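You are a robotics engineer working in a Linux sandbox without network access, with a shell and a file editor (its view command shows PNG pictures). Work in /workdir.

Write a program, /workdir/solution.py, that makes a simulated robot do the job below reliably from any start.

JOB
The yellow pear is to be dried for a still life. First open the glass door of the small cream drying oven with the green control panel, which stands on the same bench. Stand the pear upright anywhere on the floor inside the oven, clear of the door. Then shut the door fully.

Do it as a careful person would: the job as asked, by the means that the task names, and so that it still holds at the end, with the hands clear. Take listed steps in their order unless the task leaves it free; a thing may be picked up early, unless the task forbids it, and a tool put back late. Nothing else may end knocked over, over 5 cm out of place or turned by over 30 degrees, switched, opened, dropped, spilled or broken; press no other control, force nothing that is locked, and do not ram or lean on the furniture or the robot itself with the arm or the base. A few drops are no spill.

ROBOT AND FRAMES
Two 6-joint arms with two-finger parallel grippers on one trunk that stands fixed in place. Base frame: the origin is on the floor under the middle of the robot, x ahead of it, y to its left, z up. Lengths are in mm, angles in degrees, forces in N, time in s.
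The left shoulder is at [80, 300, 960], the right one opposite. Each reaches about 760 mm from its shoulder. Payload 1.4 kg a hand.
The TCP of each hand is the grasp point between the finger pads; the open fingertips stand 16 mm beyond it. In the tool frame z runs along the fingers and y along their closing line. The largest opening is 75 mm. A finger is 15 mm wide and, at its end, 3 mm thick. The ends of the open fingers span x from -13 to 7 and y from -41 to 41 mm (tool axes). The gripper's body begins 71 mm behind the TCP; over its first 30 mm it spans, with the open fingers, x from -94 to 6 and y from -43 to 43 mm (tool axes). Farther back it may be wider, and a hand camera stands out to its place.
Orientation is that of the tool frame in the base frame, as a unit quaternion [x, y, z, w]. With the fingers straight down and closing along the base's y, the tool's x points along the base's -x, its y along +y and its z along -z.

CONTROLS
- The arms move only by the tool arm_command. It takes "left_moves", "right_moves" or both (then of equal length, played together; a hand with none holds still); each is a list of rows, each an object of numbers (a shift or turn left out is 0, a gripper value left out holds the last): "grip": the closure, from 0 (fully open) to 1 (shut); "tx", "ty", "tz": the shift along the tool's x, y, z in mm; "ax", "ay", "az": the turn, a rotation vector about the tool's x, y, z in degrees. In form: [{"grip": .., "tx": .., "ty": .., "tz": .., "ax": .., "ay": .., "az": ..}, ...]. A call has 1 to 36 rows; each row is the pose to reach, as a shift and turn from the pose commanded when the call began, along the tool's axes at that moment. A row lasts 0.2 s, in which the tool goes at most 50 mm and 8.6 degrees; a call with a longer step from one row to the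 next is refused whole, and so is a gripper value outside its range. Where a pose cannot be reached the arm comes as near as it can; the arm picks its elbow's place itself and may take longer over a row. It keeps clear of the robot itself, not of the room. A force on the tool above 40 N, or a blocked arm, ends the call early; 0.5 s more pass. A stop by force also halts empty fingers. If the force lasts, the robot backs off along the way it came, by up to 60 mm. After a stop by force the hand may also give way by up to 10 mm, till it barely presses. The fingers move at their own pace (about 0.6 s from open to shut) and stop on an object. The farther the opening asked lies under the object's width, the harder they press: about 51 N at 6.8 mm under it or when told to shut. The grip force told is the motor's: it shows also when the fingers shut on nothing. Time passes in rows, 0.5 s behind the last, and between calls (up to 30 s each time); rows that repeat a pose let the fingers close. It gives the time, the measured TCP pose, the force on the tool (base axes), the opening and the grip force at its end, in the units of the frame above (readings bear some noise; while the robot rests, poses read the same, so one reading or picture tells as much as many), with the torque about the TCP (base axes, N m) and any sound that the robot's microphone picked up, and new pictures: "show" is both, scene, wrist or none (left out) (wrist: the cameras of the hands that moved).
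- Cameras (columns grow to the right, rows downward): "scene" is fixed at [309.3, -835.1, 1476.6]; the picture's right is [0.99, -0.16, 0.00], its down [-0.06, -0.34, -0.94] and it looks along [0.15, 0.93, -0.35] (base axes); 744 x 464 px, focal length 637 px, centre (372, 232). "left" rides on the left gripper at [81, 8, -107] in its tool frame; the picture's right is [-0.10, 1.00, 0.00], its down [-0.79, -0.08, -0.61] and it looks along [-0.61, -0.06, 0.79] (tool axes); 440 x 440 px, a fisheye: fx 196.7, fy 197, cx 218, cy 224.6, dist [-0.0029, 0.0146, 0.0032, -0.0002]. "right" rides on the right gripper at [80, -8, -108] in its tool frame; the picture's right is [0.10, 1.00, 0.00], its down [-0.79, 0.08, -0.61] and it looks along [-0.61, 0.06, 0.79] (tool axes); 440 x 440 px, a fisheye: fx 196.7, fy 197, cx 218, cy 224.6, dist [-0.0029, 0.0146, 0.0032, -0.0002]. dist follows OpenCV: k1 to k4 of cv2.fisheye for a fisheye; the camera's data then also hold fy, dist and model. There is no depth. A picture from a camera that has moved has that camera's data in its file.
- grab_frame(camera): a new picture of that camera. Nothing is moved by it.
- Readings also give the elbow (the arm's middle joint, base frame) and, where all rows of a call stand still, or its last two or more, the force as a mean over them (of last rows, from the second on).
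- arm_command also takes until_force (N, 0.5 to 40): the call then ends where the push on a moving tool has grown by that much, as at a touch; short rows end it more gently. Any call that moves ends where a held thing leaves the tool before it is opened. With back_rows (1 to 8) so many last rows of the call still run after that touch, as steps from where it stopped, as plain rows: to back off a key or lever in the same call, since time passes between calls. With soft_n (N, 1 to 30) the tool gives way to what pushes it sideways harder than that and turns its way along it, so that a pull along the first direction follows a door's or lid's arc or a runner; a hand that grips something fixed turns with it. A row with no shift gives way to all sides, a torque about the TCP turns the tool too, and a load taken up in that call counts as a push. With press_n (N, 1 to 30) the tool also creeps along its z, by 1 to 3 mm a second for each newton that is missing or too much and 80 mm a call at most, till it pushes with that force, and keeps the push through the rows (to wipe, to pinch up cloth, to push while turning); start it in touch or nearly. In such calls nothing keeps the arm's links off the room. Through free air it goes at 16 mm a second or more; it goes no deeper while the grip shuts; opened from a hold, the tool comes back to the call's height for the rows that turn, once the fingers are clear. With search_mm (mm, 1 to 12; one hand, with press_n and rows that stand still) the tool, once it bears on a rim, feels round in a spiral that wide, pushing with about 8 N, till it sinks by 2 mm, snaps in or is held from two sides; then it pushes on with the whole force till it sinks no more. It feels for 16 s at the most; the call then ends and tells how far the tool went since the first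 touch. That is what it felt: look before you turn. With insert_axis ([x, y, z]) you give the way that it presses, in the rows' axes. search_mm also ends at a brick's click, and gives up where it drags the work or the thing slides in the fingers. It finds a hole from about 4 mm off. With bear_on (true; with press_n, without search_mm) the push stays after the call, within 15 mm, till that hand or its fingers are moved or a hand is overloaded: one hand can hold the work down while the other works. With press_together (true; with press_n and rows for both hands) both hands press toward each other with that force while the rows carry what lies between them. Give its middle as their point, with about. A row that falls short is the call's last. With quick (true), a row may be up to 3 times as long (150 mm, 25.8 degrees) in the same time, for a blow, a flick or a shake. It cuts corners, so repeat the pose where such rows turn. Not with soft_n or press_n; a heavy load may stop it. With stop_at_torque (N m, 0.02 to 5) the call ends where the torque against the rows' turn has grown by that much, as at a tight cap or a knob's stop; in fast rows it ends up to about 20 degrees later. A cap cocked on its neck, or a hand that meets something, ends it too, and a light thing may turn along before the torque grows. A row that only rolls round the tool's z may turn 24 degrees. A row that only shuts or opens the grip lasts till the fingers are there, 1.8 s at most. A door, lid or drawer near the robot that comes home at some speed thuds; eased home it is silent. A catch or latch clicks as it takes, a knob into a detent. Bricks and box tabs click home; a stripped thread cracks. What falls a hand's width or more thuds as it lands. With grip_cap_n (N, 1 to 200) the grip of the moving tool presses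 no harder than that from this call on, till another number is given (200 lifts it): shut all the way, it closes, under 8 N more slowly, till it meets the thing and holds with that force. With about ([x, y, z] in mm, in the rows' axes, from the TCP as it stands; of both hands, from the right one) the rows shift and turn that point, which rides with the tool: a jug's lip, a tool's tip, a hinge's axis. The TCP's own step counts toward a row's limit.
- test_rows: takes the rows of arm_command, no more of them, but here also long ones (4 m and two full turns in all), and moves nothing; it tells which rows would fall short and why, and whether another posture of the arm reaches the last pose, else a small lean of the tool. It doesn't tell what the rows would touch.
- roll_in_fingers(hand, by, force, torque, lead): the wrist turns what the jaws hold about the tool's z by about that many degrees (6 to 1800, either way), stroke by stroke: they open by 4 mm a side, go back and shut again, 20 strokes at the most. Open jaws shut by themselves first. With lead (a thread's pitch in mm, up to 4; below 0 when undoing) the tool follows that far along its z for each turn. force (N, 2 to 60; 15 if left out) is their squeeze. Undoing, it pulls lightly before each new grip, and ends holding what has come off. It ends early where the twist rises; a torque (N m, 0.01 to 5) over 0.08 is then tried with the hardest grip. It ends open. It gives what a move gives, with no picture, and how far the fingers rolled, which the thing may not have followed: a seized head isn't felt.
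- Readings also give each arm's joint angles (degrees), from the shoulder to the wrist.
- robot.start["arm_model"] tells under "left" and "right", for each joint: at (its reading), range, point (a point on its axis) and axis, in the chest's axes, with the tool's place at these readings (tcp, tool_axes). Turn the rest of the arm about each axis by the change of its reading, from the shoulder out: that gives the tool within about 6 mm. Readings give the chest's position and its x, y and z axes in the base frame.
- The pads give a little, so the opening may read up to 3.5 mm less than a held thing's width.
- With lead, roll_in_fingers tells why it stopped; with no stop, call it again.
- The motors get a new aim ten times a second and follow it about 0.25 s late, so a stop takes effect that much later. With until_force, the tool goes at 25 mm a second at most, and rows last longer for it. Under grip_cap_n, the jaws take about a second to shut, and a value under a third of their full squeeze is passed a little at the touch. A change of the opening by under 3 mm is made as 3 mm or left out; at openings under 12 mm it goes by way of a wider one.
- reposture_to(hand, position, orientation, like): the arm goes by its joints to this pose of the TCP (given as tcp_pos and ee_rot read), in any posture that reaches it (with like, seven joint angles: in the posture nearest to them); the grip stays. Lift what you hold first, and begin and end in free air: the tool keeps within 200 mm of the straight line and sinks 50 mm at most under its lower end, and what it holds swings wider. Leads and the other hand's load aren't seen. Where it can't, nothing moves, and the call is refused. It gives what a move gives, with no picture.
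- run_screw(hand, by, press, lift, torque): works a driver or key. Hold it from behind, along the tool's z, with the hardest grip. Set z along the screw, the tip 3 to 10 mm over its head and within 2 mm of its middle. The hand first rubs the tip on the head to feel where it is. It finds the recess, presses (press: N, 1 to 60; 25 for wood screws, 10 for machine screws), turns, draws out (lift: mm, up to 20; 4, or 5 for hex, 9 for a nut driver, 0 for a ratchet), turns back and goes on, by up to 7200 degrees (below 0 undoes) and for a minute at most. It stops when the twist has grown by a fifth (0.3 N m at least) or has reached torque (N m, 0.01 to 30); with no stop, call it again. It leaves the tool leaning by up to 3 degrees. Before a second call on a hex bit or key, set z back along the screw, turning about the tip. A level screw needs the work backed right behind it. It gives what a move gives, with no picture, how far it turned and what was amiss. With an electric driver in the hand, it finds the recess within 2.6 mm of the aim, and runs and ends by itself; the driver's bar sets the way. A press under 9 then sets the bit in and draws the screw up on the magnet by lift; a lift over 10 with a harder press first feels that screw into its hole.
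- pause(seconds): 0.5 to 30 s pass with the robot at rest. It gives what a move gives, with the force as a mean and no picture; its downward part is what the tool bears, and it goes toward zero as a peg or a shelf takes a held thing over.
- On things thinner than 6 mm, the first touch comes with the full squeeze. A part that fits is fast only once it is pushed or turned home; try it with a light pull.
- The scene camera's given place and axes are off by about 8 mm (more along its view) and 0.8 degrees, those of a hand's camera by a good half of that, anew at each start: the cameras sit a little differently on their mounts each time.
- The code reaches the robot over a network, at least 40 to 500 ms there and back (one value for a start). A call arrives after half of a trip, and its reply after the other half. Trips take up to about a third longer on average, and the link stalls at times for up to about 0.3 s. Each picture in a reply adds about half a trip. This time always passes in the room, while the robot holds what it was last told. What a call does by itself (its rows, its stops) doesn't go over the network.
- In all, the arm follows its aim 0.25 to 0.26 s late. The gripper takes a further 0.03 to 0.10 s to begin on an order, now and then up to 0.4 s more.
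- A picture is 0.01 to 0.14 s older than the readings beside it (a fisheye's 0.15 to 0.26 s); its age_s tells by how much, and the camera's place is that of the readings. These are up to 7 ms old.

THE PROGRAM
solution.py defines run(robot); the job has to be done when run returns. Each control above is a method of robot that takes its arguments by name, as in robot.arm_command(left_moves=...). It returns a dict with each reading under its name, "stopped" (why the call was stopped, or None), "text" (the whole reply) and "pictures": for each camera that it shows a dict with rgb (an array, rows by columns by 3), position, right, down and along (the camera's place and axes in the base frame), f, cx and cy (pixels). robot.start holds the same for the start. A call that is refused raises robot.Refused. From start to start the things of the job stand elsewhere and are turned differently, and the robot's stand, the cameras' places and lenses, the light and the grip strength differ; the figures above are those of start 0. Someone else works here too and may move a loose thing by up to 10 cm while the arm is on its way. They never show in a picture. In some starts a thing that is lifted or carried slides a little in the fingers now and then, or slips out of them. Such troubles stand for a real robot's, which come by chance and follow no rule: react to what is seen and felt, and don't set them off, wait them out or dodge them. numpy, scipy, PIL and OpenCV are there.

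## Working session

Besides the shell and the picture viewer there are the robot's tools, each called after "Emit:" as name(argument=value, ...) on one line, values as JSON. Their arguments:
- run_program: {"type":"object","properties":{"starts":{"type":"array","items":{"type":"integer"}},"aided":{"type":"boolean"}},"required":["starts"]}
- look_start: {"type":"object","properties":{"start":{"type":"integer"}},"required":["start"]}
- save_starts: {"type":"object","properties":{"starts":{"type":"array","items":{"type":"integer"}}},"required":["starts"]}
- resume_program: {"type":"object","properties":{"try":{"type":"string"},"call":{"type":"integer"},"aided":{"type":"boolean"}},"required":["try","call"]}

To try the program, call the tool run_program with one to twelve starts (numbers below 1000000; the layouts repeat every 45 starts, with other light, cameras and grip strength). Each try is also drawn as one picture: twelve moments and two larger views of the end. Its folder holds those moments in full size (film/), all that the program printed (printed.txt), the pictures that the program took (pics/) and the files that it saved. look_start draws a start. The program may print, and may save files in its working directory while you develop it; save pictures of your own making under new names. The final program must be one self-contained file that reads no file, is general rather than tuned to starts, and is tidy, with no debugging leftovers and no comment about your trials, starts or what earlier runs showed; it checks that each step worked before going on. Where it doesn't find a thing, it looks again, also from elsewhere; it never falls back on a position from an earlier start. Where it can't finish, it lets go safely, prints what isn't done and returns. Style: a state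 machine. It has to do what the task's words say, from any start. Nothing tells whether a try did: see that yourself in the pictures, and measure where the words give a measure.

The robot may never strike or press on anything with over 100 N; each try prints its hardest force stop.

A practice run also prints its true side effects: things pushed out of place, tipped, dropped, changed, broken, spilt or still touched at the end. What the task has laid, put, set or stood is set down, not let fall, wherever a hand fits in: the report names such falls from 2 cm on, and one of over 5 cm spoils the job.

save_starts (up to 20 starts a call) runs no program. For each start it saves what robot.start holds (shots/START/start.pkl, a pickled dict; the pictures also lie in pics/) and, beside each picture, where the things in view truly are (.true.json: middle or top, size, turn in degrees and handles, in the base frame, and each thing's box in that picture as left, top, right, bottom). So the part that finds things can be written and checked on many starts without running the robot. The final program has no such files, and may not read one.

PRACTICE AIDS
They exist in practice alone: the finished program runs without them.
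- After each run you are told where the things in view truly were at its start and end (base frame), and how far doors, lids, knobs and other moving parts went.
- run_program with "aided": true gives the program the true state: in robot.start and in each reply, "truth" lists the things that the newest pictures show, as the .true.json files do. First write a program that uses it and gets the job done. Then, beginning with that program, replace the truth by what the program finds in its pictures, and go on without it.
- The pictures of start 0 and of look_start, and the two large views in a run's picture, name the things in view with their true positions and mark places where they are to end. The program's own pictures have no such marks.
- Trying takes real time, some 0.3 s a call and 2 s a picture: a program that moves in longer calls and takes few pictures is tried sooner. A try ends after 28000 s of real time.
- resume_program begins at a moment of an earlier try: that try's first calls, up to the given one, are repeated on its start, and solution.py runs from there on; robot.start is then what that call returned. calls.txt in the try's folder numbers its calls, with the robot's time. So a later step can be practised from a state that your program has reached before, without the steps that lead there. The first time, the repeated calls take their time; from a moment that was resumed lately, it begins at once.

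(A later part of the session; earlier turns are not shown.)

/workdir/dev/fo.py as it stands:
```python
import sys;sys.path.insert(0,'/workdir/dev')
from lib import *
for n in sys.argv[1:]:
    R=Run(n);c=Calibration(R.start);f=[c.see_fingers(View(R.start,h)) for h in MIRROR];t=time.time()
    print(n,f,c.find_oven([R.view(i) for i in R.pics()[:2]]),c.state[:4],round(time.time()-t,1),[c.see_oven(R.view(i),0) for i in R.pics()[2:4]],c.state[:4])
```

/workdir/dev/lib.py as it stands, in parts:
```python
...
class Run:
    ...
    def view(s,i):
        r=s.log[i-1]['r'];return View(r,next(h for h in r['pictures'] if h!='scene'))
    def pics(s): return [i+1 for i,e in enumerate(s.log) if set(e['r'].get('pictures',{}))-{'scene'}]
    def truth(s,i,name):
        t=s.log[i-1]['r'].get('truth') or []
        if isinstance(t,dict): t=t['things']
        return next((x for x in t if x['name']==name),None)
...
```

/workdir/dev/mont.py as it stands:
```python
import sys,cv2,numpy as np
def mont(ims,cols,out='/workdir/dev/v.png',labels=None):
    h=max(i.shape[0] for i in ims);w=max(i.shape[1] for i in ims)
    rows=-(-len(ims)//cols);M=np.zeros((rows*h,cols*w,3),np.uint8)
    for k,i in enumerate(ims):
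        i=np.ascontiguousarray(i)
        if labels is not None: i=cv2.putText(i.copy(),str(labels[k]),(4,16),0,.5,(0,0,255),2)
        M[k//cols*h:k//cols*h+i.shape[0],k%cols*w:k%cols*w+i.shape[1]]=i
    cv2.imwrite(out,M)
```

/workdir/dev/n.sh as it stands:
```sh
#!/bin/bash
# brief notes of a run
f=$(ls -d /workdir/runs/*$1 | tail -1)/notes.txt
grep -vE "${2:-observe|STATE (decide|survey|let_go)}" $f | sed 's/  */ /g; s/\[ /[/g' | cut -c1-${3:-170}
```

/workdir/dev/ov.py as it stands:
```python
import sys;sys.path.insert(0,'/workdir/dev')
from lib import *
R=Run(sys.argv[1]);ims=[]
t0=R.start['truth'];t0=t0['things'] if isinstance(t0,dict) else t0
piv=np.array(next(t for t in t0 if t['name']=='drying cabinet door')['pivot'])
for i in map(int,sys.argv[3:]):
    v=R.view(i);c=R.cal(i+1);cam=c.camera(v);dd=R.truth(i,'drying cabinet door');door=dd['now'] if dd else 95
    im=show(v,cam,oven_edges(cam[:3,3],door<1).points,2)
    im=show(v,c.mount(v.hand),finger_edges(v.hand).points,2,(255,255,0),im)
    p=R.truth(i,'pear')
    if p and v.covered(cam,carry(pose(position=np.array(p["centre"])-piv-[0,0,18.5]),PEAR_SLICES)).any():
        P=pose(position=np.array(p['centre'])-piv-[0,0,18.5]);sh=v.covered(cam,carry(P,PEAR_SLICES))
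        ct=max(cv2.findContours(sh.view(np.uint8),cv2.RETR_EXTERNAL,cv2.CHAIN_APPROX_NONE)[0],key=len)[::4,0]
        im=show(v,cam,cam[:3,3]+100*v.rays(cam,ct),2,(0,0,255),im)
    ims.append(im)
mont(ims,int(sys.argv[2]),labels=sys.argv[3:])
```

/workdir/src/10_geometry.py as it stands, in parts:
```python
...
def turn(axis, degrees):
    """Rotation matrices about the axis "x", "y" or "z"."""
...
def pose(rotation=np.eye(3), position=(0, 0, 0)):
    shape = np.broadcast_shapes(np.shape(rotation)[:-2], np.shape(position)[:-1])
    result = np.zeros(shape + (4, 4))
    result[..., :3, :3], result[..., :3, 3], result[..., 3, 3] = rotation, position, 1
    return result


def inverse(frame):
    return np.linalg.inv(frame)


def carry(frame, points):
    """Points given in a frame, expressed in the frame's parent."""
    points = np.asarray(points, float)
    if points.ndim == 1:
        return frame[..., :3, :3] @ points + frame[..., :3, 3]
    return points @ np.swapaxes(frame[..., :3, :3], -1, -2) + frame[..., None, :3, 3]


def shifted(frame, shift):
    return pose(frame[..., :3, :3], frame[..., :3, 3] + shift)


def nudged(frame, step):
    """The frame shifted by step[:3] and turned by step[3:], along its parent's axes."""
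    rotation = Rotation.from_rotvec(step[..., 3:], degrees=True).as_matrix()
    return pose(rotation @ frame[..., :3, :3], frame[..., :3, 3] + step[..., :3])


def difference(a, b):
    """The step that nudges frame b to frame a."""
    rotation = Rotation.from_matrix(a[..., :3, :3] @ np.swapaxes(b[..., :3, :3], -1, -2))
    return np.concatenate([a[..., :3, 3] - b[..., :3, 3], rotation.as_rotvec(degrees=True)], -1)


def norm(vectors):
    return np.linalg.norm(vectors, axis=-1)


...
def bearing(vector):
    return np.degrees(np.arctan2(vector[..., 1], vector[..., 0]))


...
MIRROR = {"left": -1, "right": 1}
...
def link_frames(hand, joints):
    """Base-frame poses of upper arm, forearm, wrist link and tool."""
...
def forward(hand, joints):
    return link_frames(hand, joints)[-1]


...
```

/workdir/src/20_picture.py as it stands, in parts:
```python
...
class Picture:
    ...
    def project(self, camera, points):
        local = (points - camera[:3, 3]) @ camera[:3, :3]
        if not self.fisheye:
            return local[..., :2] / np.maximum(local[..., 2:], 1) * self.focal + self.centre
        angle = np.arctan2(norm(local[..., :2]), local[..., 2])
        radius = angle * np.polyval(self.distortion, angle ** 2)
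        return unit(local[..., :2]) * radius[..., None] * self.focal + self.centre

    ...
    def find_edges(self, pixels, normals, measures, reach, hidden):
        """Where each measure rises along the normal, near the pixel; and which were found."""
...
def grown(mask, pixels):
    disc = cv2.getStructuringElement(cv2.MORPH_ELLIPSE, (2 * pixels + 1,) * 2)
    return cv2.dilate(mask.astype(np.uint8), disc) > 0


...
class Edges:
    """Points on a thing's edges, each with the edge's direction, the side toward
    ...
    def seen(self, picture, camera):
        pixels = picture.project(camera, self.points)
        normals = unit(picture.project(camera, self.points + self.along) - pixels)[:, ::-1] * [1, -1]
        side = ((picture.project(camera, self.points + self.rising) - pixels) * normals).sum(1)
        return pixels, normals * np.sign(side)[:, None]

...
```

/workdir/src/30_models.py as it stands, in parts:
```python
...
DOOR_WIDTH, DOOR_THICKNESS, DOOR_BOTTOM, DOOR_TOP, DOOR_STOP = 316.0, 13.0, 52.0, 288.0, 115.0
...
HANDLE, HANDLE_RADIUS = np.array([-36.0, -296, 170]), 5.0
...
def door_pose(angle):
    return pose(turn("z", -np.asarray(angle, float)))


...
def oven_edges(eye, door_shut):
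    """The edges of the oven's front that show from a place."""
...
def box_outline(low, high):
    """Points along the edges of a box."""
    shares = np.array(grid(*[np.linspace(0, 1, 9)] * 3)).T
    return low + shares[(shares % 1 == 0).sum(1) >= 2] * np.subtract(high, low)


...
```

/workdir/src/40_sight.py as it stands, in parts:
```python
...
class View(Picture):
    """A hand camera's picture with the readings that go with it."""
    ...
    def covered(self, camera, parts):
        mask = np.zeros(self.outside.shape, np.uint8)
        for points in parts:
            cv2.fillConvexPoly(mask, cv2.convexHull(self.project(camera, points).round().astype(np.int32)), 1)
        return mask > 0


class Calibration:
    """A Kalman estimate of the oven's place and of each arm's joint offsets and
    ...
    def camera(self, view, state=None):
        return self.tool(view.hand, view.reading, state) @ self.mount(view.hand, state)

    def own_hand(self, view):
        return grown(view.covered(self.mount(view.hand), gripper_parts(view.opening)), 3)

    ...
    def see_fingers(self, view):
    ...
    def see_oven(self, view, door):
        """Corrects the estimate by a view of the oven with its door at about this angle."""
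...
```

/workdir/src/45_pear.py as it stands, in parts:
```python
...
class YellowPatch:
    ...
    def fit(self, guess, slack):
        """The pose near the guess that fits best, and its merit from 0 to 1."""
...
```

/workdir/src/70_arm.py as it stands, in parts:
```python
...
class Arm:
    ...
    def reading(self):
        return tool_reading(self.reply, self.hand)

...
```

```bash
cd /workdir; echo == 1; dev/n.sh 016_start1 "observe|STATE (decide|survey|let_go)|door seen" 150 | sed -n '1,48p'
```

```text
== 1
[0] STATE find_oven 0.0
[12] sight [(803, '[-175.9 -318.8 34. ]', 0), (442, '[-145.3 -329.5 36.6]', 0)] TRUE [-169.1 -318.4 29.5] 0 0.0
[12] wanted 96.0 [-1. 28. 28. 28. 28.] direct None
[12] STATE take_pear 22.7
[15] sight [(279, '[-118.2 -326.8 45.4]', 0)] TRUE [-169.1 -318.4 29.5] 0 0.0
[20] sight [(802, '[-177. -316. 33.5]', 0), (441, '[-154. -324.4 31.9]', 1)] TRUE [-169.1 -318.4 29.5] 0 0.0
[20] wanted 96.0 [-1. 28. 28. 28. 28.] direct None
[20] STATE take_pear 44.7
[23] sight [(279, '[-146.5 -326.6 31.9]', 0)] TRUE [-169.1 -318.4 29.5] 0 0.0
[25] sight [(173, '[-166.7 -321.6 31.4]', 0)] TRUE [-169.1 -318.4 29.5] 0 0.0
[28] gripped 58.0 [-1.5 -0.3 1.8]
[28] STATE carry_pear 44.7
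[30] held 57.4 [-4.3 1.7 6.1 -1.1 -3.5 1.3] TRUE [-172.1 -317.4 71.5] 0 0.0
[30] placing [-226.6 -352.8 31.4] 0 [19.9 19.8 20.1 19.7 20.2 19.7 20.4]
[31] STATE set_pear_down 44.7
[32] held 57.4 [-1. -0.8 1.6 0.6 -3.6 -0.4] TRUE [-225.2 -348.3 62.5] 4 0.0
[32] placing [-227.9 -351.4 32.5] 0 [21. 20.8 21.3 20.6 21.5 20.4 21.9]
[34] down [0.3 -0.3 2.5 0.2 -0.3 -0. ]
[35] unloaded [-0.9 0.2 -0.6 0.3 -0.1 -0. ]
[36] lower [2.3 -1.3 -0.6 -0. -0.9 -0.1]
[40] sight [(195, '[-221. -353.9 28.8]', 0)] TRUE [-227.2 -348.2 30.5] 0 0.0
[44] sight [(812, '[-231. -354. 31.1]', 0), (431, '[-212.2 -357.6 25.7]', 0)] TRUE [-227.2 -348.2 30.5] 0 0.0
[44] wanted 96.0 [-1. 28. 28. 28. 28.] direct 56
[44] stroke right [0. 87.3] 0.19
[44] STATE take_handle 99.6
[50] sight [(819, '[-228.1 -360. 29.7]', 0)] TRUE [-227.2 -348.2 30.5] 0 0.1
[50] STATE swing_door 122.0
[53] door by hand 86.4 [-296.8 17.4 176.6] [-1.3, 0.4, 2.4] 9.0 None
[60] sight [(815, '[-229.7 -356.4 30.7]', 0), (428, '[-214.5 -356.5 25.3]', 0)] TRUE [-227.2 -348.2 30.5] 0 87.6
[60] wanted 86.41364070294611 [28. 28. 28. 28. 28.] direct 56
[60] STATE take_pear 154.7
[63] sight [(257, '[-225.8 -352.3 32.3]', 1)] TRUE [-227.2 -348.2 30.5] 0 87.6
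[65] sight [(195, '[-225.1 -351.4 34.4]', 57)] TRUE [-227.2 -348.2 30.5] 0 87.6
[68] gripped 56.5 [-1.5 -0.5 0.8]
[68] STATE carry_pear 154.7
[70] held 56.5 [-3.9 0.3 6.1 0.3 -1.6 0. ] TRUE [-229.2 -347.2 74.5] 0 87.6
[78] sight [(811, '[-231.8 -353.7 30.6]', 0), (422, '[-219.4 -354.4 25.3]', 0)] TRUE [-228.2 -347.2 30.5] 0 87.6
[78] wanted 86.41364070294611 [28. 28. 28. 28. 28.] direct 52
[78] STATE take_pear 202.1
[81] sight [(248, '[-229.7 -350. 32.5]', 1)] TRUE [-228.2 -347.2 30.5] 0 87.6
[83] sight [(197, '[-227.5 -350. 34.1]', 42)] TRUE [-228.2 -347.2 30.5] 0 87.6
[86] gripped 56.0 [-4.1 0.2 1.9]
[86] STATE carry_pear 202.1
[88] held 56.0 [-6.7 0.3 6.9 0.5 3.4 -0.3] TRUE [-228.2 -347.2 74.5] 0 87.6
[96] sight [(817, '[-227.5 -357.8 30.6]', 0), (423, '[-218.3 -354.4 26.1]', 0)] TRUE [-226.2 -348.2 30.5] 0 87.6
[96] wanted 86.41364070294611 [28. 28. 28. 28. 28.] direct 53
[96] STATE take_pear 248.2
[99] sight [(252, '[-226.7 -351.1 32.5]', 1)] TRUE [-226.2 -348.2 30.5] 0 87.6
```

```bash
cd /workdir; echo == 2; dev/n.sh 016_start2 "STATE (decide|survey|let_go)|door seen" 150 | sed -n '1,16p'; echo == 3;  dev/n.sh 016_start3 "STATE (decide|survey|let_go)|door seen" 150 | sed -n '1,18p'
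```

```text
== 2
[0] STATE find_oven 0.0
[11] observe left miss [-0.3 0.2 0.3] corr [-24. 26.2 -7.8 -1.1 -0.8 -0.6]
[12] observe right miss [0.4 -0.8 0.2] corr None
[12] sight [(497, '[-220.9 -317.9 31.7]', 0), (481, '[-233.6 -343.2 42.1]', 0)] TRUE [-214.1 -322.3 29.5] 0 0.0
[12] wanted 104.0 [-1. 13. 21. 24. 24.] direct 55
[12] stroke left [0. 104.] 0.19
[12] STATE take_handle 26.1
[15] observe left miss [-1.7 -2.3 1.1] corr None
[17] !! ['take_handle', 'settle'] stopped in row 5 (left hand): the force on the tool passed its limit at 40 N (the readings are from after the stop);
[22] observe left miss [0.3 -0.3 -0.8] corr [-1.1 -1.6 0.2 -0.3 -0.3 0.1]
[23] observe right miss [0.3 -0.7 0.4] corr None
[23] sight [(497, '[-224. -315.8 32.6]', 0), (480, '[-235.4 -345.3 41.9]', 0)] TRUE [-214.1 -322.3 29.5] 0 0.0
[23] wanted 108.0 [-1. 12. 19. 23. 24.] direct 55
[23] stroke left [0. 108.] 0.2
[23] STATE take_handle 59.7
[26] observe left miss [-0.5 -0.3 1.7] corr None
== 3
[0] STATE find_oven 0.0
[11] observe left miss [-0.5 -0.2 0.7] corr [-6.8 -1.9 -1.7 0.8 3.9 2.3]
[12] observe right miss [-0.3 -0.4 0.2] corr [-0.3 -2.9 3.6 -0.2 0. 0.4]
[12] sight [(438, '[-250.3 -273.7 29. ]', 0), (469, '[-226.4 -244.5 21.1]', 1)] TRUE [-251.9 -272.2 29.5] 0 0.0
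[12] wanted 108.0 [-1. 18. 24. 26. 27.] direct 55
[12] stroke left [0. 108.] 0.2
[12] STATE take_handle 25.2
[15] observe left miss [-0.4 0.2 2.8] corr [5.8 1.8 -2. 0.8 0. 0.4]
[18] observe right miss [-0.3 -0.3 0.2] corr [0. 0.2 0.5 -0. -0. 0.1]
[18] sight [(469, '[-225.6 -245.8 22.8]', 1)] TRUE [-251.9 -272.2 29.5] 0 -0.0
[24] observe left miss [-0.1 -0.4 0.5] corr [-1.6 -1. 1.1 -0.2 -0.1 -0. ]
[25] observe right miss [-0.3 -0.2 0.2] corr [-0.6 0.2 0.3 -0. -0. -0. ]
[25] sight [(431, '[-251.9 -272.7 29.6]', 0), (468, '[-227.1 -246.6 22.4]', 1)] TRUE [-251.9 -272.2 29.5] 0 0.0
[25] wanted 108.0 [-1. 20. 26. 26. 27.] direct 56
[25] stroke left [0. 108.] 0.2
[25] STATE take_handle 63.6
[28] observe left miss [-1.5 0.2 0. ] corr [0.4 0.7 -1.8 0.1 0. 0.1]
[31] observe right miss [-0.3 -0.2 0.2] corr [0.1 0.1 0.4 -0. 0. 0. ]
```

```bash
cd /workdir; python dev/ov.py 016_start2 2 11 12 15 6 && cp dev/v.png dev/v2.png && echo ok; python dev/fo.py 016_start2 016_start3 016_start1 | sed 's/np.int64//g'
```

```text
ok
016_start2 [(56), (59)] True [679.8 303.2 863.3  -0. ] 4.8 [(189), 0] [688.4 377.6 872.4  10.7]
016_start3 [(50), (60)] True [677.2 279.1 883.3   1.4] 4.8 [(178), (174)] [676.9 279.1 878.    0.9]
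016_start1 [(61), (53)] True [ 670.8 -112.   853.8   -1. ] 3.7 [(176), 0] [ 677.7 -145.3  858.6   -3.1]
```

View /workdir/dev/v2.png

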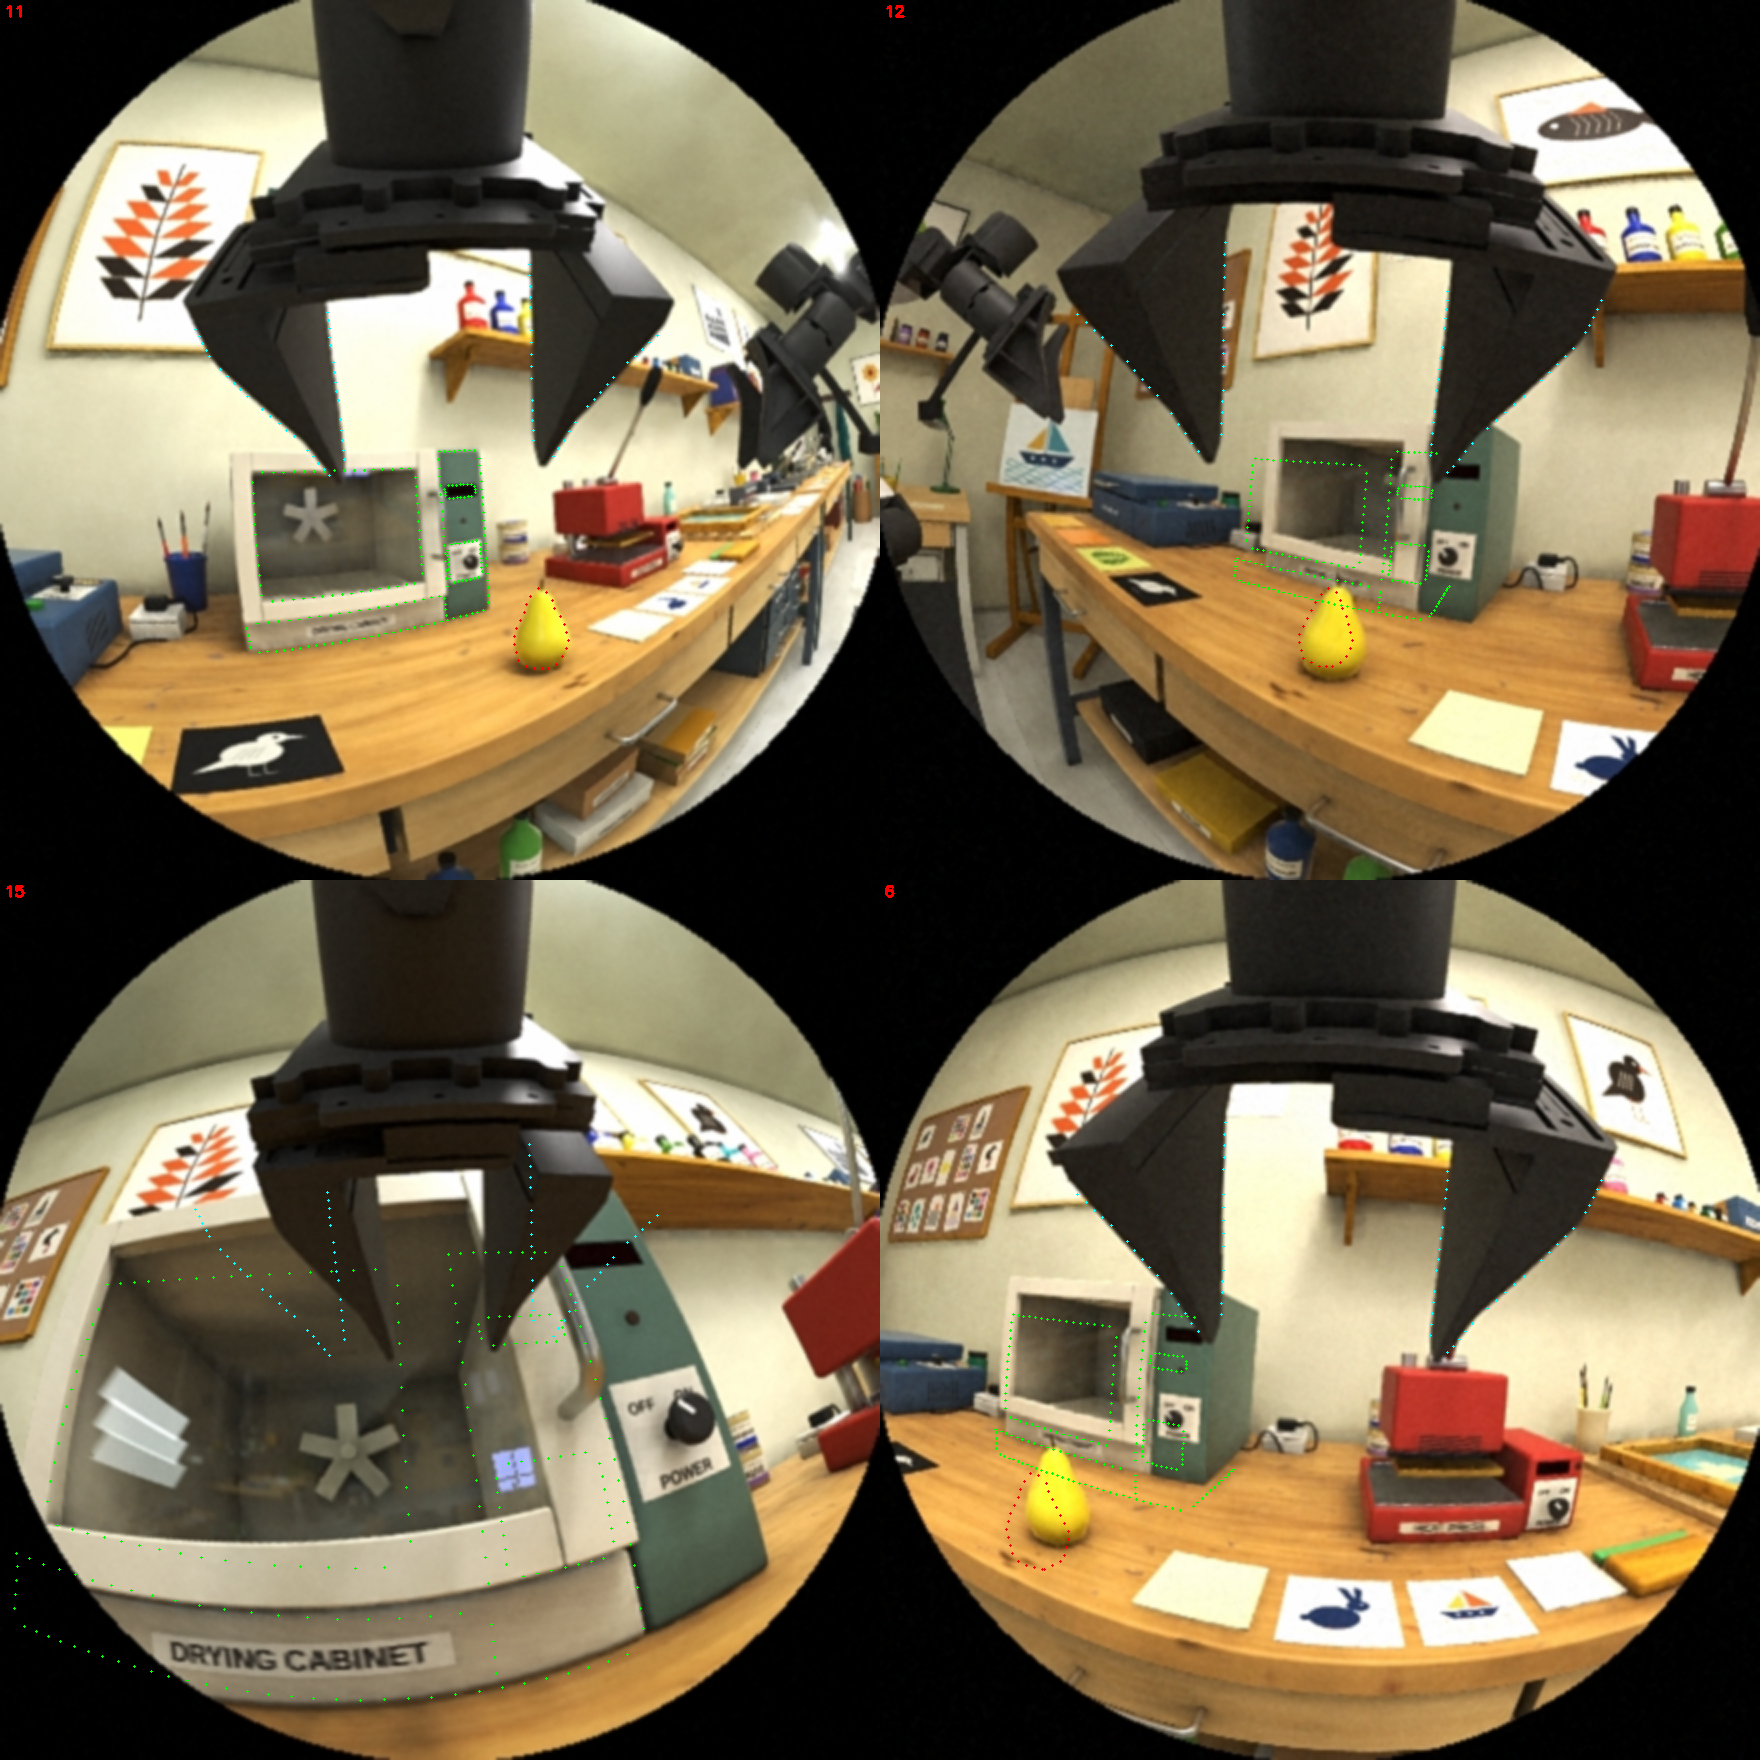

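```bash
cd /workdir; cat > dev/indep.py <<'E'
# independent camera fits per view, cached: true oven known
import sys;sys.path.insert(0,'/workdir/dev')
from lib import *
import os
def true_oven(R):
    t0=R.start['truth'];t0=t0['things'] if isinstance(t0,dict) else t0
    d=next(t for t in t0 if t['name']=='drying cabinet door');ax=np.array(d['pivot'])
    return pose(turn('z',round((bearing(np.array(d['handles'][0])-ax)-bearing(HANDLE))/5)*5),ax)
def indep(name):
    R=Run(name);f=R.dir+'/indep.pkl'
    if os.path.exists(f): return R,pickle.load(open(f,'rb'))
    O=true_oven(R);c=Calibration(R.start)
    for h in MIRROR: c.see_fingers(View(R.start,h))
    c.state[:4]=[*O[:3,3],bearing(O[:3,0])];c.covariance[:4,:4]=np.diag([15,15,15,.3])**2
    c.SLACK=np.diag([3,3,3,.6,.6,.6])**2
    out=[];seen=set()
    for i in R.pics():
        v=R.view(i);dd=R.truth(i,'drying cabinet door');door=dd['now'] if dd else R.log[i-1]['door'];door=0 if door<1 else door
        key=(v.hand,door>0,*(v.reading[0]/3).round())
        if key in seen: continue
        seen.add(key)
        n=c.see_oven(v,door)
        if not n: print(name,i,v.hand,'fail');continue
        cam=c.camera(v);hidden=v.outside|c.own_hand(v)|grown(v.pear_coloured,3)
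        if door>0:
            leaf=box_outline((HANDLE[0],-DOOR_WIDTH,DOOR_BOTTOM),(DOOR_THICKNESS,0,DOOR_TOP));hidden|=v.covered(cam,[carry(door_pose(door),leaf)])
        step,info,ag,sh=oven_edges(cam[:3,3],door==0).fit(v,cam,np.diag([40,40,40,5,5,5])**2.,hidden,np.zeros(6))
        out.append(dict(i=i,hand=v.hand,reading=v.reading,cam=nudged(cam,step),info=info,ag=ag,sh=sh,door=door,loaded=40<v.opening<70))
    d=dict(O=O,views=out,mount={h:c.given_mount[h] for h in MIRROR});pickle.dump(d,open(f,'wb'));return R,d
if __name__=='__main__':
    for n in sys.argv[1:]:
        R,d=indep(n);print(n,len(d['views']))
E
(python dev/indep.py 016_start2 016_start1 016_start3 016_start5 015_start0 &  python dev/indep.py 016_start17 016_start18 016_start20 016_start21 015_start16; wait) 2>&1 | tr '\n' ';'
python - <<'E'
import sys;sys.path.insert(0,'/workdir/dev')
from indep import *
for n in ('016_start2','016_start3'):
  R,d=indep(n)
  for v in d['views'][:9]:
    print(v['i'],v['hand'][0],v['reading'][0].round(),difference(d['O']@v['cam'],v['reading'][1]@d['mount'][v['hand']]),np.sqrt(np.diag(np.linalg.inv(v['info']))),v['ag'])
E
```

```text
016_start2 7;016_start1 59 left fail;016_start1 207 right fail;016_start1 45;016_start3 14;016_start5 25;015_start0 24 right fail;015_start0 84 left fail;015_start0 20;016_start17 9 left fail;016_start17 18;016_start18 23;016_start20 121 left fail;016_start20 46;016_start21 42 right fail;016_start21 15;015_start16 64 left fail;015_start16 17;5 l [ -0. -46. 118.  48.  90.   0.] [-21.6   1.7  18.3   3.3  -2.9   0. ] [3.8 4.6 6.1 0.2 0.6 0.5] 186
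6 r [  0. -46. 118.  48.  90.   0.] [-1.7  9.9 -3.6  0.2  2.4 -1.6] [4.1 3.  6.3 0.2 0.6 0.3] 173
11 l [ 26. -45. 118.  50.  88.   3.] [-13.1   1.9  16.1   1.   -3.9  -0.4] [3.5 5.2 6.5 0.2 0.6 0.5] 187
12 r [ 34. -46. 118.  48.  90.   0.] [ 3.5  5.8  3.9 -1.3  3.1 -0.9] [4.4 3.5 7.3 0.2 0.8 0.4] 159
15 l [ 30.  39.  81. -21. 116.   2.] [-12.8   0.9   2.8   1.7  -2.8  -0.2] [0.3 1.  0.8 0.1 0.2 0.2] 124
22 l [ 18. -46. 118.  51.  80.  -2.] [-14.3   2.1  15.6   1.5  -4.1  -0.4] [3.6 4.9 6.4 0.2 0.6 0.5] 180
48 l [ 30.  39.  81. -20. 116.   2.] [-12.7  -1.4   4.3   1.8  -2.5   0.5] [0.3 0.7 0.7 0.1 0.2 0.1] 127
5 l [  0. -46. 117.  49.  90.   0.] [-8.2 -3.2  5.2 -1.   4.1  1.7] [3.8 4.6 6.3 0.2 0.6 0.5] 178
6 r [ -0. -46. 117.  49.  90.   0.] [-17.    7.1  -3.   -3.3   1.9  -1.4] [4.6 3.3 6.9 0.2 0.7 0.4] 180
11 l [ 28. -46. 118.  48.  90.   0.] [-9.8 -3.   9.   1.5  4.5  2.2] [4.1 6.3 7.2 0.3 0.7 0.6] 176
12 r [ 32. -46. 118.  47.  88.   3.] [-6.8 -2.1  1.5 -3.9  0.  -0.7] [4.3 3.5 7.3 0.2 0.7 0.4] 173
15 l [ 31.  27.  96. -32.  97.  -1.] [ -1.9   9.7 -13.1   1.5   3.3   0.4] [0.5 1.1 1.1 0.1 0.3 0.2] 92
24 l [ 28. -48. 118.  44.  90.  -1.] [-8.2  0.1  3.1  1.3  4.1  1.7] [3.3 4.8 6.3 0.2 0.6 0.5] 175
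28 l [ 32.  26.  97. -32.  97.  -1.] [ -1.6  10.7 -14.6   1.4   3.    0.2] [0.6 1.  1.1 0.1 0.3 0.2] 100
54 l [ 46.  45.  64. -14. 150.   8.] [  4.1   1.9 -11.3   2.2   2.    0.3] [0.4 0.6 1.1 0.1 0.3 0.1] 164
63 l [ 29. -48. 119.  44.  91.  -1.] [-7.3  0.3  7.5  1.3  4.6  1.7] [3.4 4.8 6.9 0.2 0.7 0.5] 175
```

```bash
cd /workdir; cat > dev/batch.py <<'E'
import sys;sys.path.insert(0,'/workdir/dev')
from indep import *
NAMES='016_start2 016_start1 016_start3 016_start5 015_start0 016_start17 016_start18 016_start20 016_start21 015_start16'.split()
D=[indep(n)[1] for n in NAMES]
def torque(hand,q):
    # gravity torque shape per joint from link points
    fr=link_frames(hand,q[None]+np.eye(7,6))
    h=0.9*carry(fr[0],(0,0,150))[:,2]+0.9*carry(fr[1],(-60,0,130))[:,2]+.5*fr[2][:,2,3]+1.0*carry(fr[3],(-44,0,-110))[:,2]
    return h[:6]-h[6]
def cam(d,v,x,sag=0):
    q,rd=v['reading'];h=v['hand']
    return inverse(d['O'])@forward(h,q+x[:6]+sag*torque(h,q))@inverse(forward(h,q))@rd@nudged(d['mount'][h],x[6:12])
SIG=np.array([1.5,1.5,1.5,2.5,2.5,2.5,5,5,5,.7,.7,.7])
def whit(v,sl=(1,.2)):
    C=np.linalg.inv(v['info'])+np.diag([sl[0]]*3+[sl[1]]*3)**2;return np.linalg.inv(np.linalg.cholesky(C))
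if __name__=='__main__':
  for n,d in zip(NAMES,D):
    for h in MIRROR:
        vs=[v for v in d['views'] if v['hand']==h and not v['loaded']]
        if len(vs)<5: continue
        W=[whit(v) for v in vs]
        f=lambda x:np.r_[np.concatenate([w@difference(v['cam'],cam(d,v,x)) for v,w in zip(vs,W)]),x/SIG]
        r=least_squares(f,np.zeros(12));res=np.array([difference(v['cam'],cam(d,v,r.x)) for v in vs]);far=np.array([v['cam'][2,3]>90 and v['cam'][0,3]<-300 for v in vs])
        print(n[4:],h[0],len(vs),r.x,'chi',round(2*r.cost/6/len(vs),1),'near',np.sqrt((res[~far]**2).mean(0)) if (~far).any() else '')
E
python dev/batch.py
```

```text
start2 l 5 [  0.2   1.1  -2.3  -0.7   0.8  -2.5   5.1  -1.3 -20.4  -0.   -0.9   0.3] chi 1.8 near [0.2 1.2 0.7 0.  0.2 0.4]
start1 r 33 [  0.4   0.5  -0.1  -2.3   0.2   1.1   3.9  -2.8 -20.6   0.   -1.    0.2] chi 3.0 near [6.4 9.2 9.3 0.2 1.1 1. ]
start3 l 12 [-1.1  1.7 -1.3  3.5  1.1  1.  -2.1 -3.5 -3.7  1.4  0.1  0.1] chi 1.9 near [1.1 3.7 1.5 0.2 0.5 0.6]
start5 l 10 [-0.7  0.9 -1.   1.1 -1.4  1.3  0.8 -7.4  0.5 -0.1 -0.9  0.2] chi 2.0 near [9.2 1.6 5.7 0.2 1.  0.3]
start5 r 10 [ -0.8   1.5  -1.6   0.4  -1.3  -2.8  -0.4   5.6 -15.4   0.3  -1.4  -0.5] chi 1.7 near [5.9 4.8 5.5 0.4 1.  0.7]
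start0 l 9 [ -0.4   0.7  -1.8  -2.   -0.9   1.9   3.1  -2.8 -25.7  -0.7  -1.1  -0. ] chi 3.2 near [9.4 5.1 7.1 0.3 1.3 0.6]
start0 r 7 [-0.6  2.1 -2.4 -0.1 -2.1 -1.6  3.4  4.6 -5.5 -0.1 -0.1 -0.3] chi 1.2 near [2.2 1.2 1.1 0.3 0.2 0.2]
start17 l 12 [ -0.4   1.   -1.8   0.5  -0.6   1.2   3.5  -9.2 -14.5  -0.6  -0.6   0.3] chi 2.1 near [ 9.   8.4 13.7  0.3  2.   1.1]
start18 l 15 [ -0.3   0.7  -0.5  -0.1  -1.   -0.3   9.3   1.7 -13.5   0.   -0.8  -0. ] chi 1.1 near [2.6 2.6 4.4 0.1 0.6 0.5]
start20 l 24 [ -1.1  -0.2  -0.   -1.8  -1.5   0.4  13.9  -2.3 -18.6   0.2  -1.3   0.1] chi 3.5 near [ 8.1  7.1 13.9  0.4  1.8  0.7]
start20 r 7 [-1.3  2.3 -1.9 -0.5 -2.9  1.1  4.   1.9 -7.6 -0.2 -0.4  0. ] chi 2.6 near [ 2.7  4.  10.2  0.2  1.4  0.7]
start21 r 10 [ -1.3   0.9  -0.6  -2.   -1.6   2.3   2.3  -2.1 -15.6   1.   -1.2   0.3] chi 3.2 near [ 5.7 10.4  8.   0.4  0.9  1.3]
start16 l 9 [ -0.8   0.9  -1.7   0.5  -2.4   0.2   3.   -3.5 -12.5  -0.5  -1.4   0.1] chi 2.3 near [8.4 4.6 4.7 0.3 1.  0.8]
start16 r 5 [-0.6  0.5 -0.1  0.8 -1.7 -1.1  2.   3.1 -9.9  0.4 -0.4 -0.2] chi 0.9 near [ 5.6 12.5  9.3  0.2  1.1  1.4]
```

```bash
cd /workdir; cat > dev/batch2.py <<'E'
import sys;sys.path.insert(0,'/workdir/dev')
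from batch import *
G=[]
for n,d in zip(NAMES,D):
    for h in MIRROR:
        vs=[v for v in d['views'] if v['hand']==h and not v['loaded'] and v['ag']>70][:14]
        if len(vs)>=5: G.append((n,d,h,vs,[whit(v) for v in vs],np.array([torque(h,v['reading'][0]) for v in vs])))
SIG=np.array([1.5,1.5,1.5,2.5,2.5,2.5,5,5,5,.7,.7,.7])
def resid(grp,x,g):
    n,d,h,vs,W,T=grp
    q=np.array([v['reading'][0] for v in vs]);rd=np.array([v['reading'][1] for v in vs]);C=np.array([v['cam'] for v in vs])
    c=inverse(d['O'])@forward(h,q+x[:6]+np.r_[0,g[4:8],0]*T)@inverse(forward(h,q))@rd@nudged(d['mount'][h],x[6:12])
    p=c[:,:3,3];mid=np.array([16,-200,140]);c=shifted(c,g[:3]+g[3]/100*(p-mid))
    return difference(C,c)
def solve(mask):
    g=np.zeros(8);X=np.zeros((len(G),12))
    for it in range(4):
        H=np.diag(np.where(mask,1e-3,1e9));b=-H@g;keep=[]
        for k,grp in enumerate(G):
            f=lambda x,g:np.r_[np.concatenate([w@r for w,r in zip(grp[4],resid(grp,x,g))]),x/SIG]
            r=f(X[k],g);A=np.array([f(X[k]+.01*e,g)-r for e in np.eye(12)]).T/.01;B=np.array([f(X[k],g+.01*e)-r for e in np.eye(8)]).T/.01
            P=np.linalg.pinv(A);Br=B-A@P@B;H+=Br.T@Br;b-=Br.T@r;keep.append((P,B,r))
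        dg=np.linalg.solve(H,b);g+=dg
        for k,(P,B,r) in enumerate(keep): X[k]-=P@(r+B@dg)
    print(mask,'g',np.round(g,2).tolist(),'cost',round(sum(r@r for _,_,r in keep)),'n',sum(len(x[3]) for x in G)*6,'\n mean',X.mean(0),'\n sd  ',X.std(0));return g,X
print(G[0][5][:3])
for m in ([0]*8,[1,1,1,0,0,0,0,0],[0,0,0,1,0,0,0,0],[0,0,0,0,1,1,1,1],[1]*8): g,X=solve(m)
E
python dev/batch2.py
```

```text
[[  0.    0.4  -9.2  -2.    0.    0. ]
 [  0.    0.2  -9.2  -1.9  -0.    0. ]
 [  0.  -19.2 -10.7  -2.1   0.1   0. ]]
[0, 0, 0, 0, 0, 0, 0, 0] g [-0.0, 0.0, 0.0, 0.0, -0.0, -0.0, 0.0, 0.0] cost 1786 n 804 
 mean [ -0.6   0.9  -1.1  -0.1  -1.1   0.2   3.6  -1.  -13.    0.   -0.8   0. ] 
 sd   [0.5 0.8 1.  1.5 1.2 1.5 4.  4.1 7.  0.6 0.4 0.2]
[1, 1, 1, 0, 0, 0, 0, 0] g [-12.04, 6.49, 4.5, 0.0, -0.0, 0.0, -0.0, 0.0] cost 1360 n 804 
 mean [-0.8  1.6 -1.5 -0.6 -1.   0.1  2.9 -4.7 -4.5  0.  -0.5  0.2] 
 sd   [0.6 0.5 0.7 1.4 1.2 1.6 3.7 2.4 7.1 0.6 0.4 0.2]
[0, 0, 0, 1, 0, 0, 0, 0] g [-0.0, 0.0, 0.0, 2.61, -0.0, -0.0, -0.0, 0.0] cost 1057 n 804 
 mean [-0.8  0.7  0.3 -1.7 -1.   0.1 -5.4  1.2 -5.3  0.1 -0.5 -0.1] 
 sd   [0.6 0.5 0.5 1.4 1.2 1.6 4.2 5.2 7.6 0.5 0.5 0.3]
[0, 0, 0, 0, 1, 1, 1, 1] g [-0.0, 0.0, 0.0, 0.0, -0.05, 0.11, 0.21, 0.01] cost 1644 n 804 
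 mean [ -0.5  -0.4   0.6   0.2  -0.9   0.2   2.5  -0.8 -10.3   0.1  -0.5   0. ] 
 sd   [0.5 0.7 0.9 1.5 1.2 1.5 3.7 4.  7.3 0.6 0.4 0.2]
[1, 1, 1, 1, 1, 1, 1, 1] g [-0.86, 2.83, 7.23, 2.45, -0.01, -0.02, -0.13, 0.33] cost 977 n 804 
 mean [-0.7  0.5  0.6 -2.2 -0.9  0.2 -1.2 -0.2 -2.5  0.1 -0.4 -0. ] 
 sd   [0.6 0.4 0.4 1.4 1.2 1.6 3.9 4.5 7.6 0.5 0.5 0.2]
```

```bash
cd /workdir; cat > dev/ebias.py <<'E'
import sys;sys.path.insert(0,'/workdir/dev')
from indep import *
for n in '016_start2 016_start3 016_start5 015_start0 016_start18 016_start21 016_start20'.split():
    R,d=indep(n);c=Calibration(R.start)
    for h in MIRROR: c.see_fingers(View(R.start,h))
    out=[]
    for w in [w for w in d['views'] if w['ag']>115][:7]:
        v=R.view(w['i']);cam=w['cam'];hidden=v.outside|c.own_hand(v)|grown(v.pear_coloured,3)
        if w['door']>0:
            leaf=box_outline((HANDLE[0],-DOOR_WIDTH,DOOR_BOTTOM),(DOOR_THICKNESS,0,DOOR_TOP));hidden|=v.covered(cam,[carry(door_pose(w['door']),leaf)])
        E=oven_edges(cam[:3,3],w['door']==0);px,nm=E.seen(v,cam);t,f=v.find_edges(px,nm,E.measures,2,hidden)
        def m(x):
            p=v.project(nudged(cam,x[:6]),E.points);p=v.centre+(p-v.centre)*(1+x[7]/100)
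            return np.r_[(((p-t)*nm).sum(1)+x[6])[f],x[7]*k]
        k=100;r=least_squares(m,np.zeros(8),loss='cauchy',f_scale=.5);mid=np.array([16,-200,140]);dist=norm(cam[:3,3]-mid)
        k=.01;r2=least_squares(m,np.zeros(8),loss='cauchy',f_scale=.5)
        out.append(f"{w['hand'][0]}{dist:.0f}:b{r.x[6]:.2f},d{norm(cam[:3,3]+r.x[:3]-mid)-dist:.0f},f{r2.x[7]:.1f}")
    print(n[4:],' '.join(out))
E
python dev/ebias.py
```

```text
start2 l620:b-0.05,d-0,f-3.2 r668:b-0.11,d-0,f4.2 l609:b-0.04,d0,f-7.8 r646:b-0.08,d0,f3.1 l192:b-0.54,d-1,f-0.0 l609:b-0.07,d-0,f-5.2 l190:b-0.24,d-0,f0.2
start3 l605:b-0.17,d-1,f-5.4 r683:b-0.28,d-2,f3.9 l598:b-0.15,d0,f-9.5 r656:b-0.25,d-1,f2.6 l589:b-0.16,d-1,f-5.5 l259:b-0.31,d-1,f-0.2 l589:b-0.15,d-0,f-5.7
start5 l596:b-0.22,d-2,f-3.8 r687:b-0.17,d-1,f3.7 l591:b-0.22,d-1,f-1.6 r665:b-0.18,d-1,f1.2 r531:b-0.27,d-2,f-0.4 r459:b-0.12,d-1,f1.7 r664:b-0.17,d-1,f0.5
start0 l618:b-0.05,d-0,f-6.5 r675:b-0.09,d-1,f3.4 l606:b-0.08,d-0,f-6.0 r654:b-0.07,d-0,f3.1 r379:b0.01,d0,f-1.3 r324:b0.10,d0,f0.8 r660:b-0.07,d-0,f2.0
start18 l530:b-0.12,d-1,f2.7 r900:b-0.12,d-1,f4.0 l529:b-0.07,d-0,f2.5 r854:b-0.14,d-1,f-0.5 l377:b-0.18,d-0,f4.9 l536:b-0.10,d-1,f-1.1 l245:b-0.34,d-1,f2.1
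start21 r521:b0.08,d0,f-0.9 l910:b-0.01,d0,f-8.5 r518:b0.02,d0,f-0.2 r264:b-0.30,d-1,f0.8 l912:b-0.08,d-2,f-19.3 r524:b-0.01,d-1,f-5.4 r211:b0.26,d1,f-1.6
start20 l570:b-0.04,d-0,f-4.9 r810:b-0.18,d-1,f3.4 l572:b-0.03,d-0,f-1.4 r774:b-0.12,d-0,f2.4 r787:b-0.18,d-0,f-0.1 l276:b-0.19,d-0,f-1.1 l578:b-0.07,d-0,f-6.2
```

```bash
cd /workdir; cat > dev/bundle.py <<'E'
import sys;sys.path.insert(0,'/workdir/dev')
from batch import *
from indep import indep
lines={};V=[];groups=[]
oi=Edges.__init__
def init(s,ls):
    oi(s,ls);s.ids=[]
    for a,b,r,m,c in ls:
        a,b=np.array(a,float),np.array(b,float);k=int(abs(b-a).argmax())
        key=('xyz'[k],)+tuple(np.delete(a,k).round(1).tolist());s.ids+=[lines.setdefault(key,len(lines))]*c
    s.ids=np.array(s.ids)
Edges.__init__=init
import lib
for n in NAMES:
    R,d=indep(n);c=Calibration(R.start);fing={}
    for h in MIRROR: c.see_fingers(View(R.start,h))
    for h in MIRROR:
        ws=[w for w in d['views'] if w['hand']==h and not w['loaded'] and w['ag']>70][:14]
        if len(ws)<3: continue
        groups.append((d,h))
        for w in ws:
            v=R.view(w['i']);cam=w['cam'];hidden=v.outside|c.own_hand(v)|grown(v.pear_coloured,3)
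            if w['door']>0:
                leaf=box_outline((HANDLE[0],-DOOR_WIDTH,DOOR_BOTTOM),(DOOR_THICKNESS,0,DOOR_TOP));hidden|=v.covered(cam,[carry(door_pose(w['door']),leaf)])
            E=oven_edges(cam[:3,3],w['door']==0);px,nm=E.seen(v,cam);t,f=v.find_edges(px,nm,E.measures,3,hidden)
            v.rgb=v.measures=None
            V.append(dict(g=len(groups)-1,v=v,w=w,cam=cam,P=E.points[f],ids=E.ids[f],nm=nm[f],t=t[f]))
keys=list(lines);L=len(keys);nG=len(groups);N=3*L+12*nG+6*len(V)
off=np.zeros((L,3));X=np.zeros((nG,12));SIG=np.array([1,1,1,2.5,2.5,2.5,5,5,6,.6,.6,.6]);SL=np.array([1.2]*3+[.25]*3)
from batch import cam as kin
for it in range(6):
    H=np.zeros((N,N));b=np.zeros(N)
    def add(idx,J,r): H[np.ix_(idx,idx)]+=J.T@J;b[idx]-=J.T@r
    add(np.arange(3*L),np.eye(3*L)/8,off.ravel()/8);add(3*L+np.arange(12*nG),np.diag(np.tile(1/SIG,nG)),(X/SIG).ravel());ck=0;rr=[]
    for k,o in enumerate(V):
        d,h=groups[o['g']];ic=3*L+12*nG+6*k+np.arange(6);ig=3*L+12*o['g']+np.arange(12)
        f=lambda s,x:difference(nudged(o['cam'],s),kin(d,o['w'],x))/SL
        r=f(np.zeros(6),X[o['g']]);J=np.array([f(.01*e[:6],X[o['g']]+.01*e[6:])-r for e in np.eye(18)]).T/.01;add(np.r_[ic,ig],J,r);ck+=r@r
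        m=lambda s,p:((o['v'].project(nudged(o['cam'],s),o['P']+off[o['ids']]+p)-o['t'])*o['nm']).sum(1)
        r=m(np.zeros(6),0);Jc=np.array([m(.01*e,0)-r for e in np.eye(6)]).T/.01;Jp=np.array([m(np.zeros(6),.01*e)-r for e in np.eye(3)]).T/.01
        J=np.zeros((len(r),3*L));J[np.arange(len(r))[:,None],3*o['ids'][:,None]+np.arange(3)]=Jp;w=1/np.sqrt(1+(r/.5)**2)/.8
        add(np.r_[np.arange(3*L),ic],np.c_[J,Jc]*w[:,None],r*w);rr.append(abs(r))
    s=np.linalg.solve(H,b);off+=s[:3*L].reshape(L,3);X+=s[3*L:3*L+12*nG].reshape(nG,12)
    for k,o in enumerate(V): o['cam']=nudged(o['cam'],s[3*L+12*nG+6*k:][:6])
    print(round(ck),len(V)*6,np.median(np.concatenate(rr)).round(3),end='; ')
sd=np.sqrt(np.diag(np.linalg.inv(H))[:3*L]).reshape(L,3);print()
for k,o,s in sorted(zip(keys,off,sd),key=lambda t:t[0]):
    j='xyz'.index(k[0]);print(k,'->',np.array(k[1:])+np.delete(o,j),np.delete(s,j))
print(X.mean(0),X.std(0))
E
python dev/bundle.py
```

```text
61243 864 0.236; 362 864 0.177; 317 864 0.153; 311 864 0.15; 309 864 0.15; 309 864 0.15; 
('x', -407.0, 0.7) -> [-405.2    3.4] [1.1 1.2]
('x', -37.5, 14.7) -> [-37.5  14.7] [8. 8.]
('x', 37.5, 14.7) -> [37.5 14.7] [8. 8.]
('y', 0.0, 52.0) -> [ 1.6 50.1] [1.  1.1]
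('y', 0.0, 78.0) -> [-0.8 77.3] [2.2 1.1]
('y', 0.0, 262.0) -> [  0.4 255.5] [0.8 1.1]
('y', 13.0, 78.0) -> [ 9.1 77.5] [1.  1.1]
('y', 16.0, 0.7) -> [14.3  1.9] [0.9 1.1]
('y', 16.0, 50.0) -> [18.2 47.9] [3.4 1.1]
('y', 16.0, 65.0) -> [13.9 64.3] [1.  1.1]
('y', 16.0, 131.5) -> [ 16.4 129.2] [0.9 1.1]
('y', 16.0, 209.5) -> [ 15.9 205.6] [0.9 1.1]
('y', 16.0, 231.0) -> [ 14.9 225.7] [0.9 1.1]
('y', 16.0, 275.0) -> [ 18.6 267.6] [1.  1.1]
('y', 16.0, 289.0) -> [ 17.8 282.9] [0.9 1.1]
('z', -35.0, -37.5) -> [-35.  -37.5] [8. 8.]
('z', -35.0, 37.5) -> [-35.   37.5] [8. 8.]
('z', -29.0, -37.5) -> [-29.  -37.5] [8. 8.]
('z', -29.0, 37.5) -> [-29.   37.5] [8. 8.]
('z', -20.1, -37.5) -> [-20.1 -37.5] [8. 8.]
('z', -20.1, 37.5) -> [-20.1  37.5] [8. 8.]
('z', -17.6, -37.5) -> [-17.6 -37.5] [8. 8.]
('z', -17.6, 37.5) -> [-17.6  37.5] [8. 8.]
('z', -3.2, -37.5) -> [ -3.2 -37.5] [8. 8.]
('z', -3.2, 37.5) -> [-3.2 37.5] [8. 8.]
('z', 0.0, -316.0) -> [   5.5 -315.9] [1.  0.9]
('z', 0.0, -279.5) -> [   2.4 -278.2] [0.9 0.9]
('z', 0.0, -26.0) -> [  5.9 -30.5] [3.6 0.9]
('z', 7.0, -60.2) -> [  7.  -60.2] [8. 8.]
('z', 7.0, -54.1) -> [  7.  -54.1] [8. 8.]
('z', 7.0, -52.8) -> [  7.  -52.8] [8. 8.]
('z', 7.0, -45.3) -> [  7.  -45.3] [8. 8.]
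('z', 7.0, -40.5) -> [  7.  -40.5] [8. 8.]
('z', 7.0, -40.0) -> [  7. -40.] [8. 8.]
('z', 7.0, 40.0) -> [ 7. 40.] [8. 8.]
('z', 7.0, 40.5) -> [ 7.  40.5] [8. 8.]
('z', 7.0, 45.3) -> [ 7.  45.3] [8. 8.]
('z', 7.0, 52.8) -> [ 7.  52.8] [8. 8.]
('z', 7.0, 54.1) -> [ 7.  54.1] [8. 8.]
('z', 7.0, 60.2) -> [ 7.  60.2] [8. 8.]
('z', 13.0, -279.5) -> [   2.9 -278.3] [1.  0.9]
('z', 13.0, -26.0) -> [ 14.5 -28.4] [0.9 1. ]
('z', 16.0, -407.0) -> [  19.5 -406.3] [0.8 0.9]
('z', 16.0, -396.0) -> [  16.3 -394.9] [0.8 0.9]
('z', 16.0, -393.0) -> [  16.3 -391.7] [0.9 0.9]
('z', 16.0, -333.0) -> [  17.  -333.5] [0.9 0.9]
('z', 16.0, -330.0) -> [  16.8 -330.2] [0.8 0.9]
('z', 16.0, -318.0) -> [  19.  -317.5] [0.8 0.9]
('z', 16.0, -303.0) -> [  18.4 -303.4] [0.8 0.9]
('z', 16.0, 2.0) -> [20.7  0.4] [1. 1.]
[-0.4  0.5  0.2 -1.4 -0.7  0.2 -0.2  0.8 -3.1  0.  -0.4 -0. ] [0.5 0.5 0.3 1.5 1.1 1.6 4.3 2.8 7.5 0.3 0.4 0.1]
```

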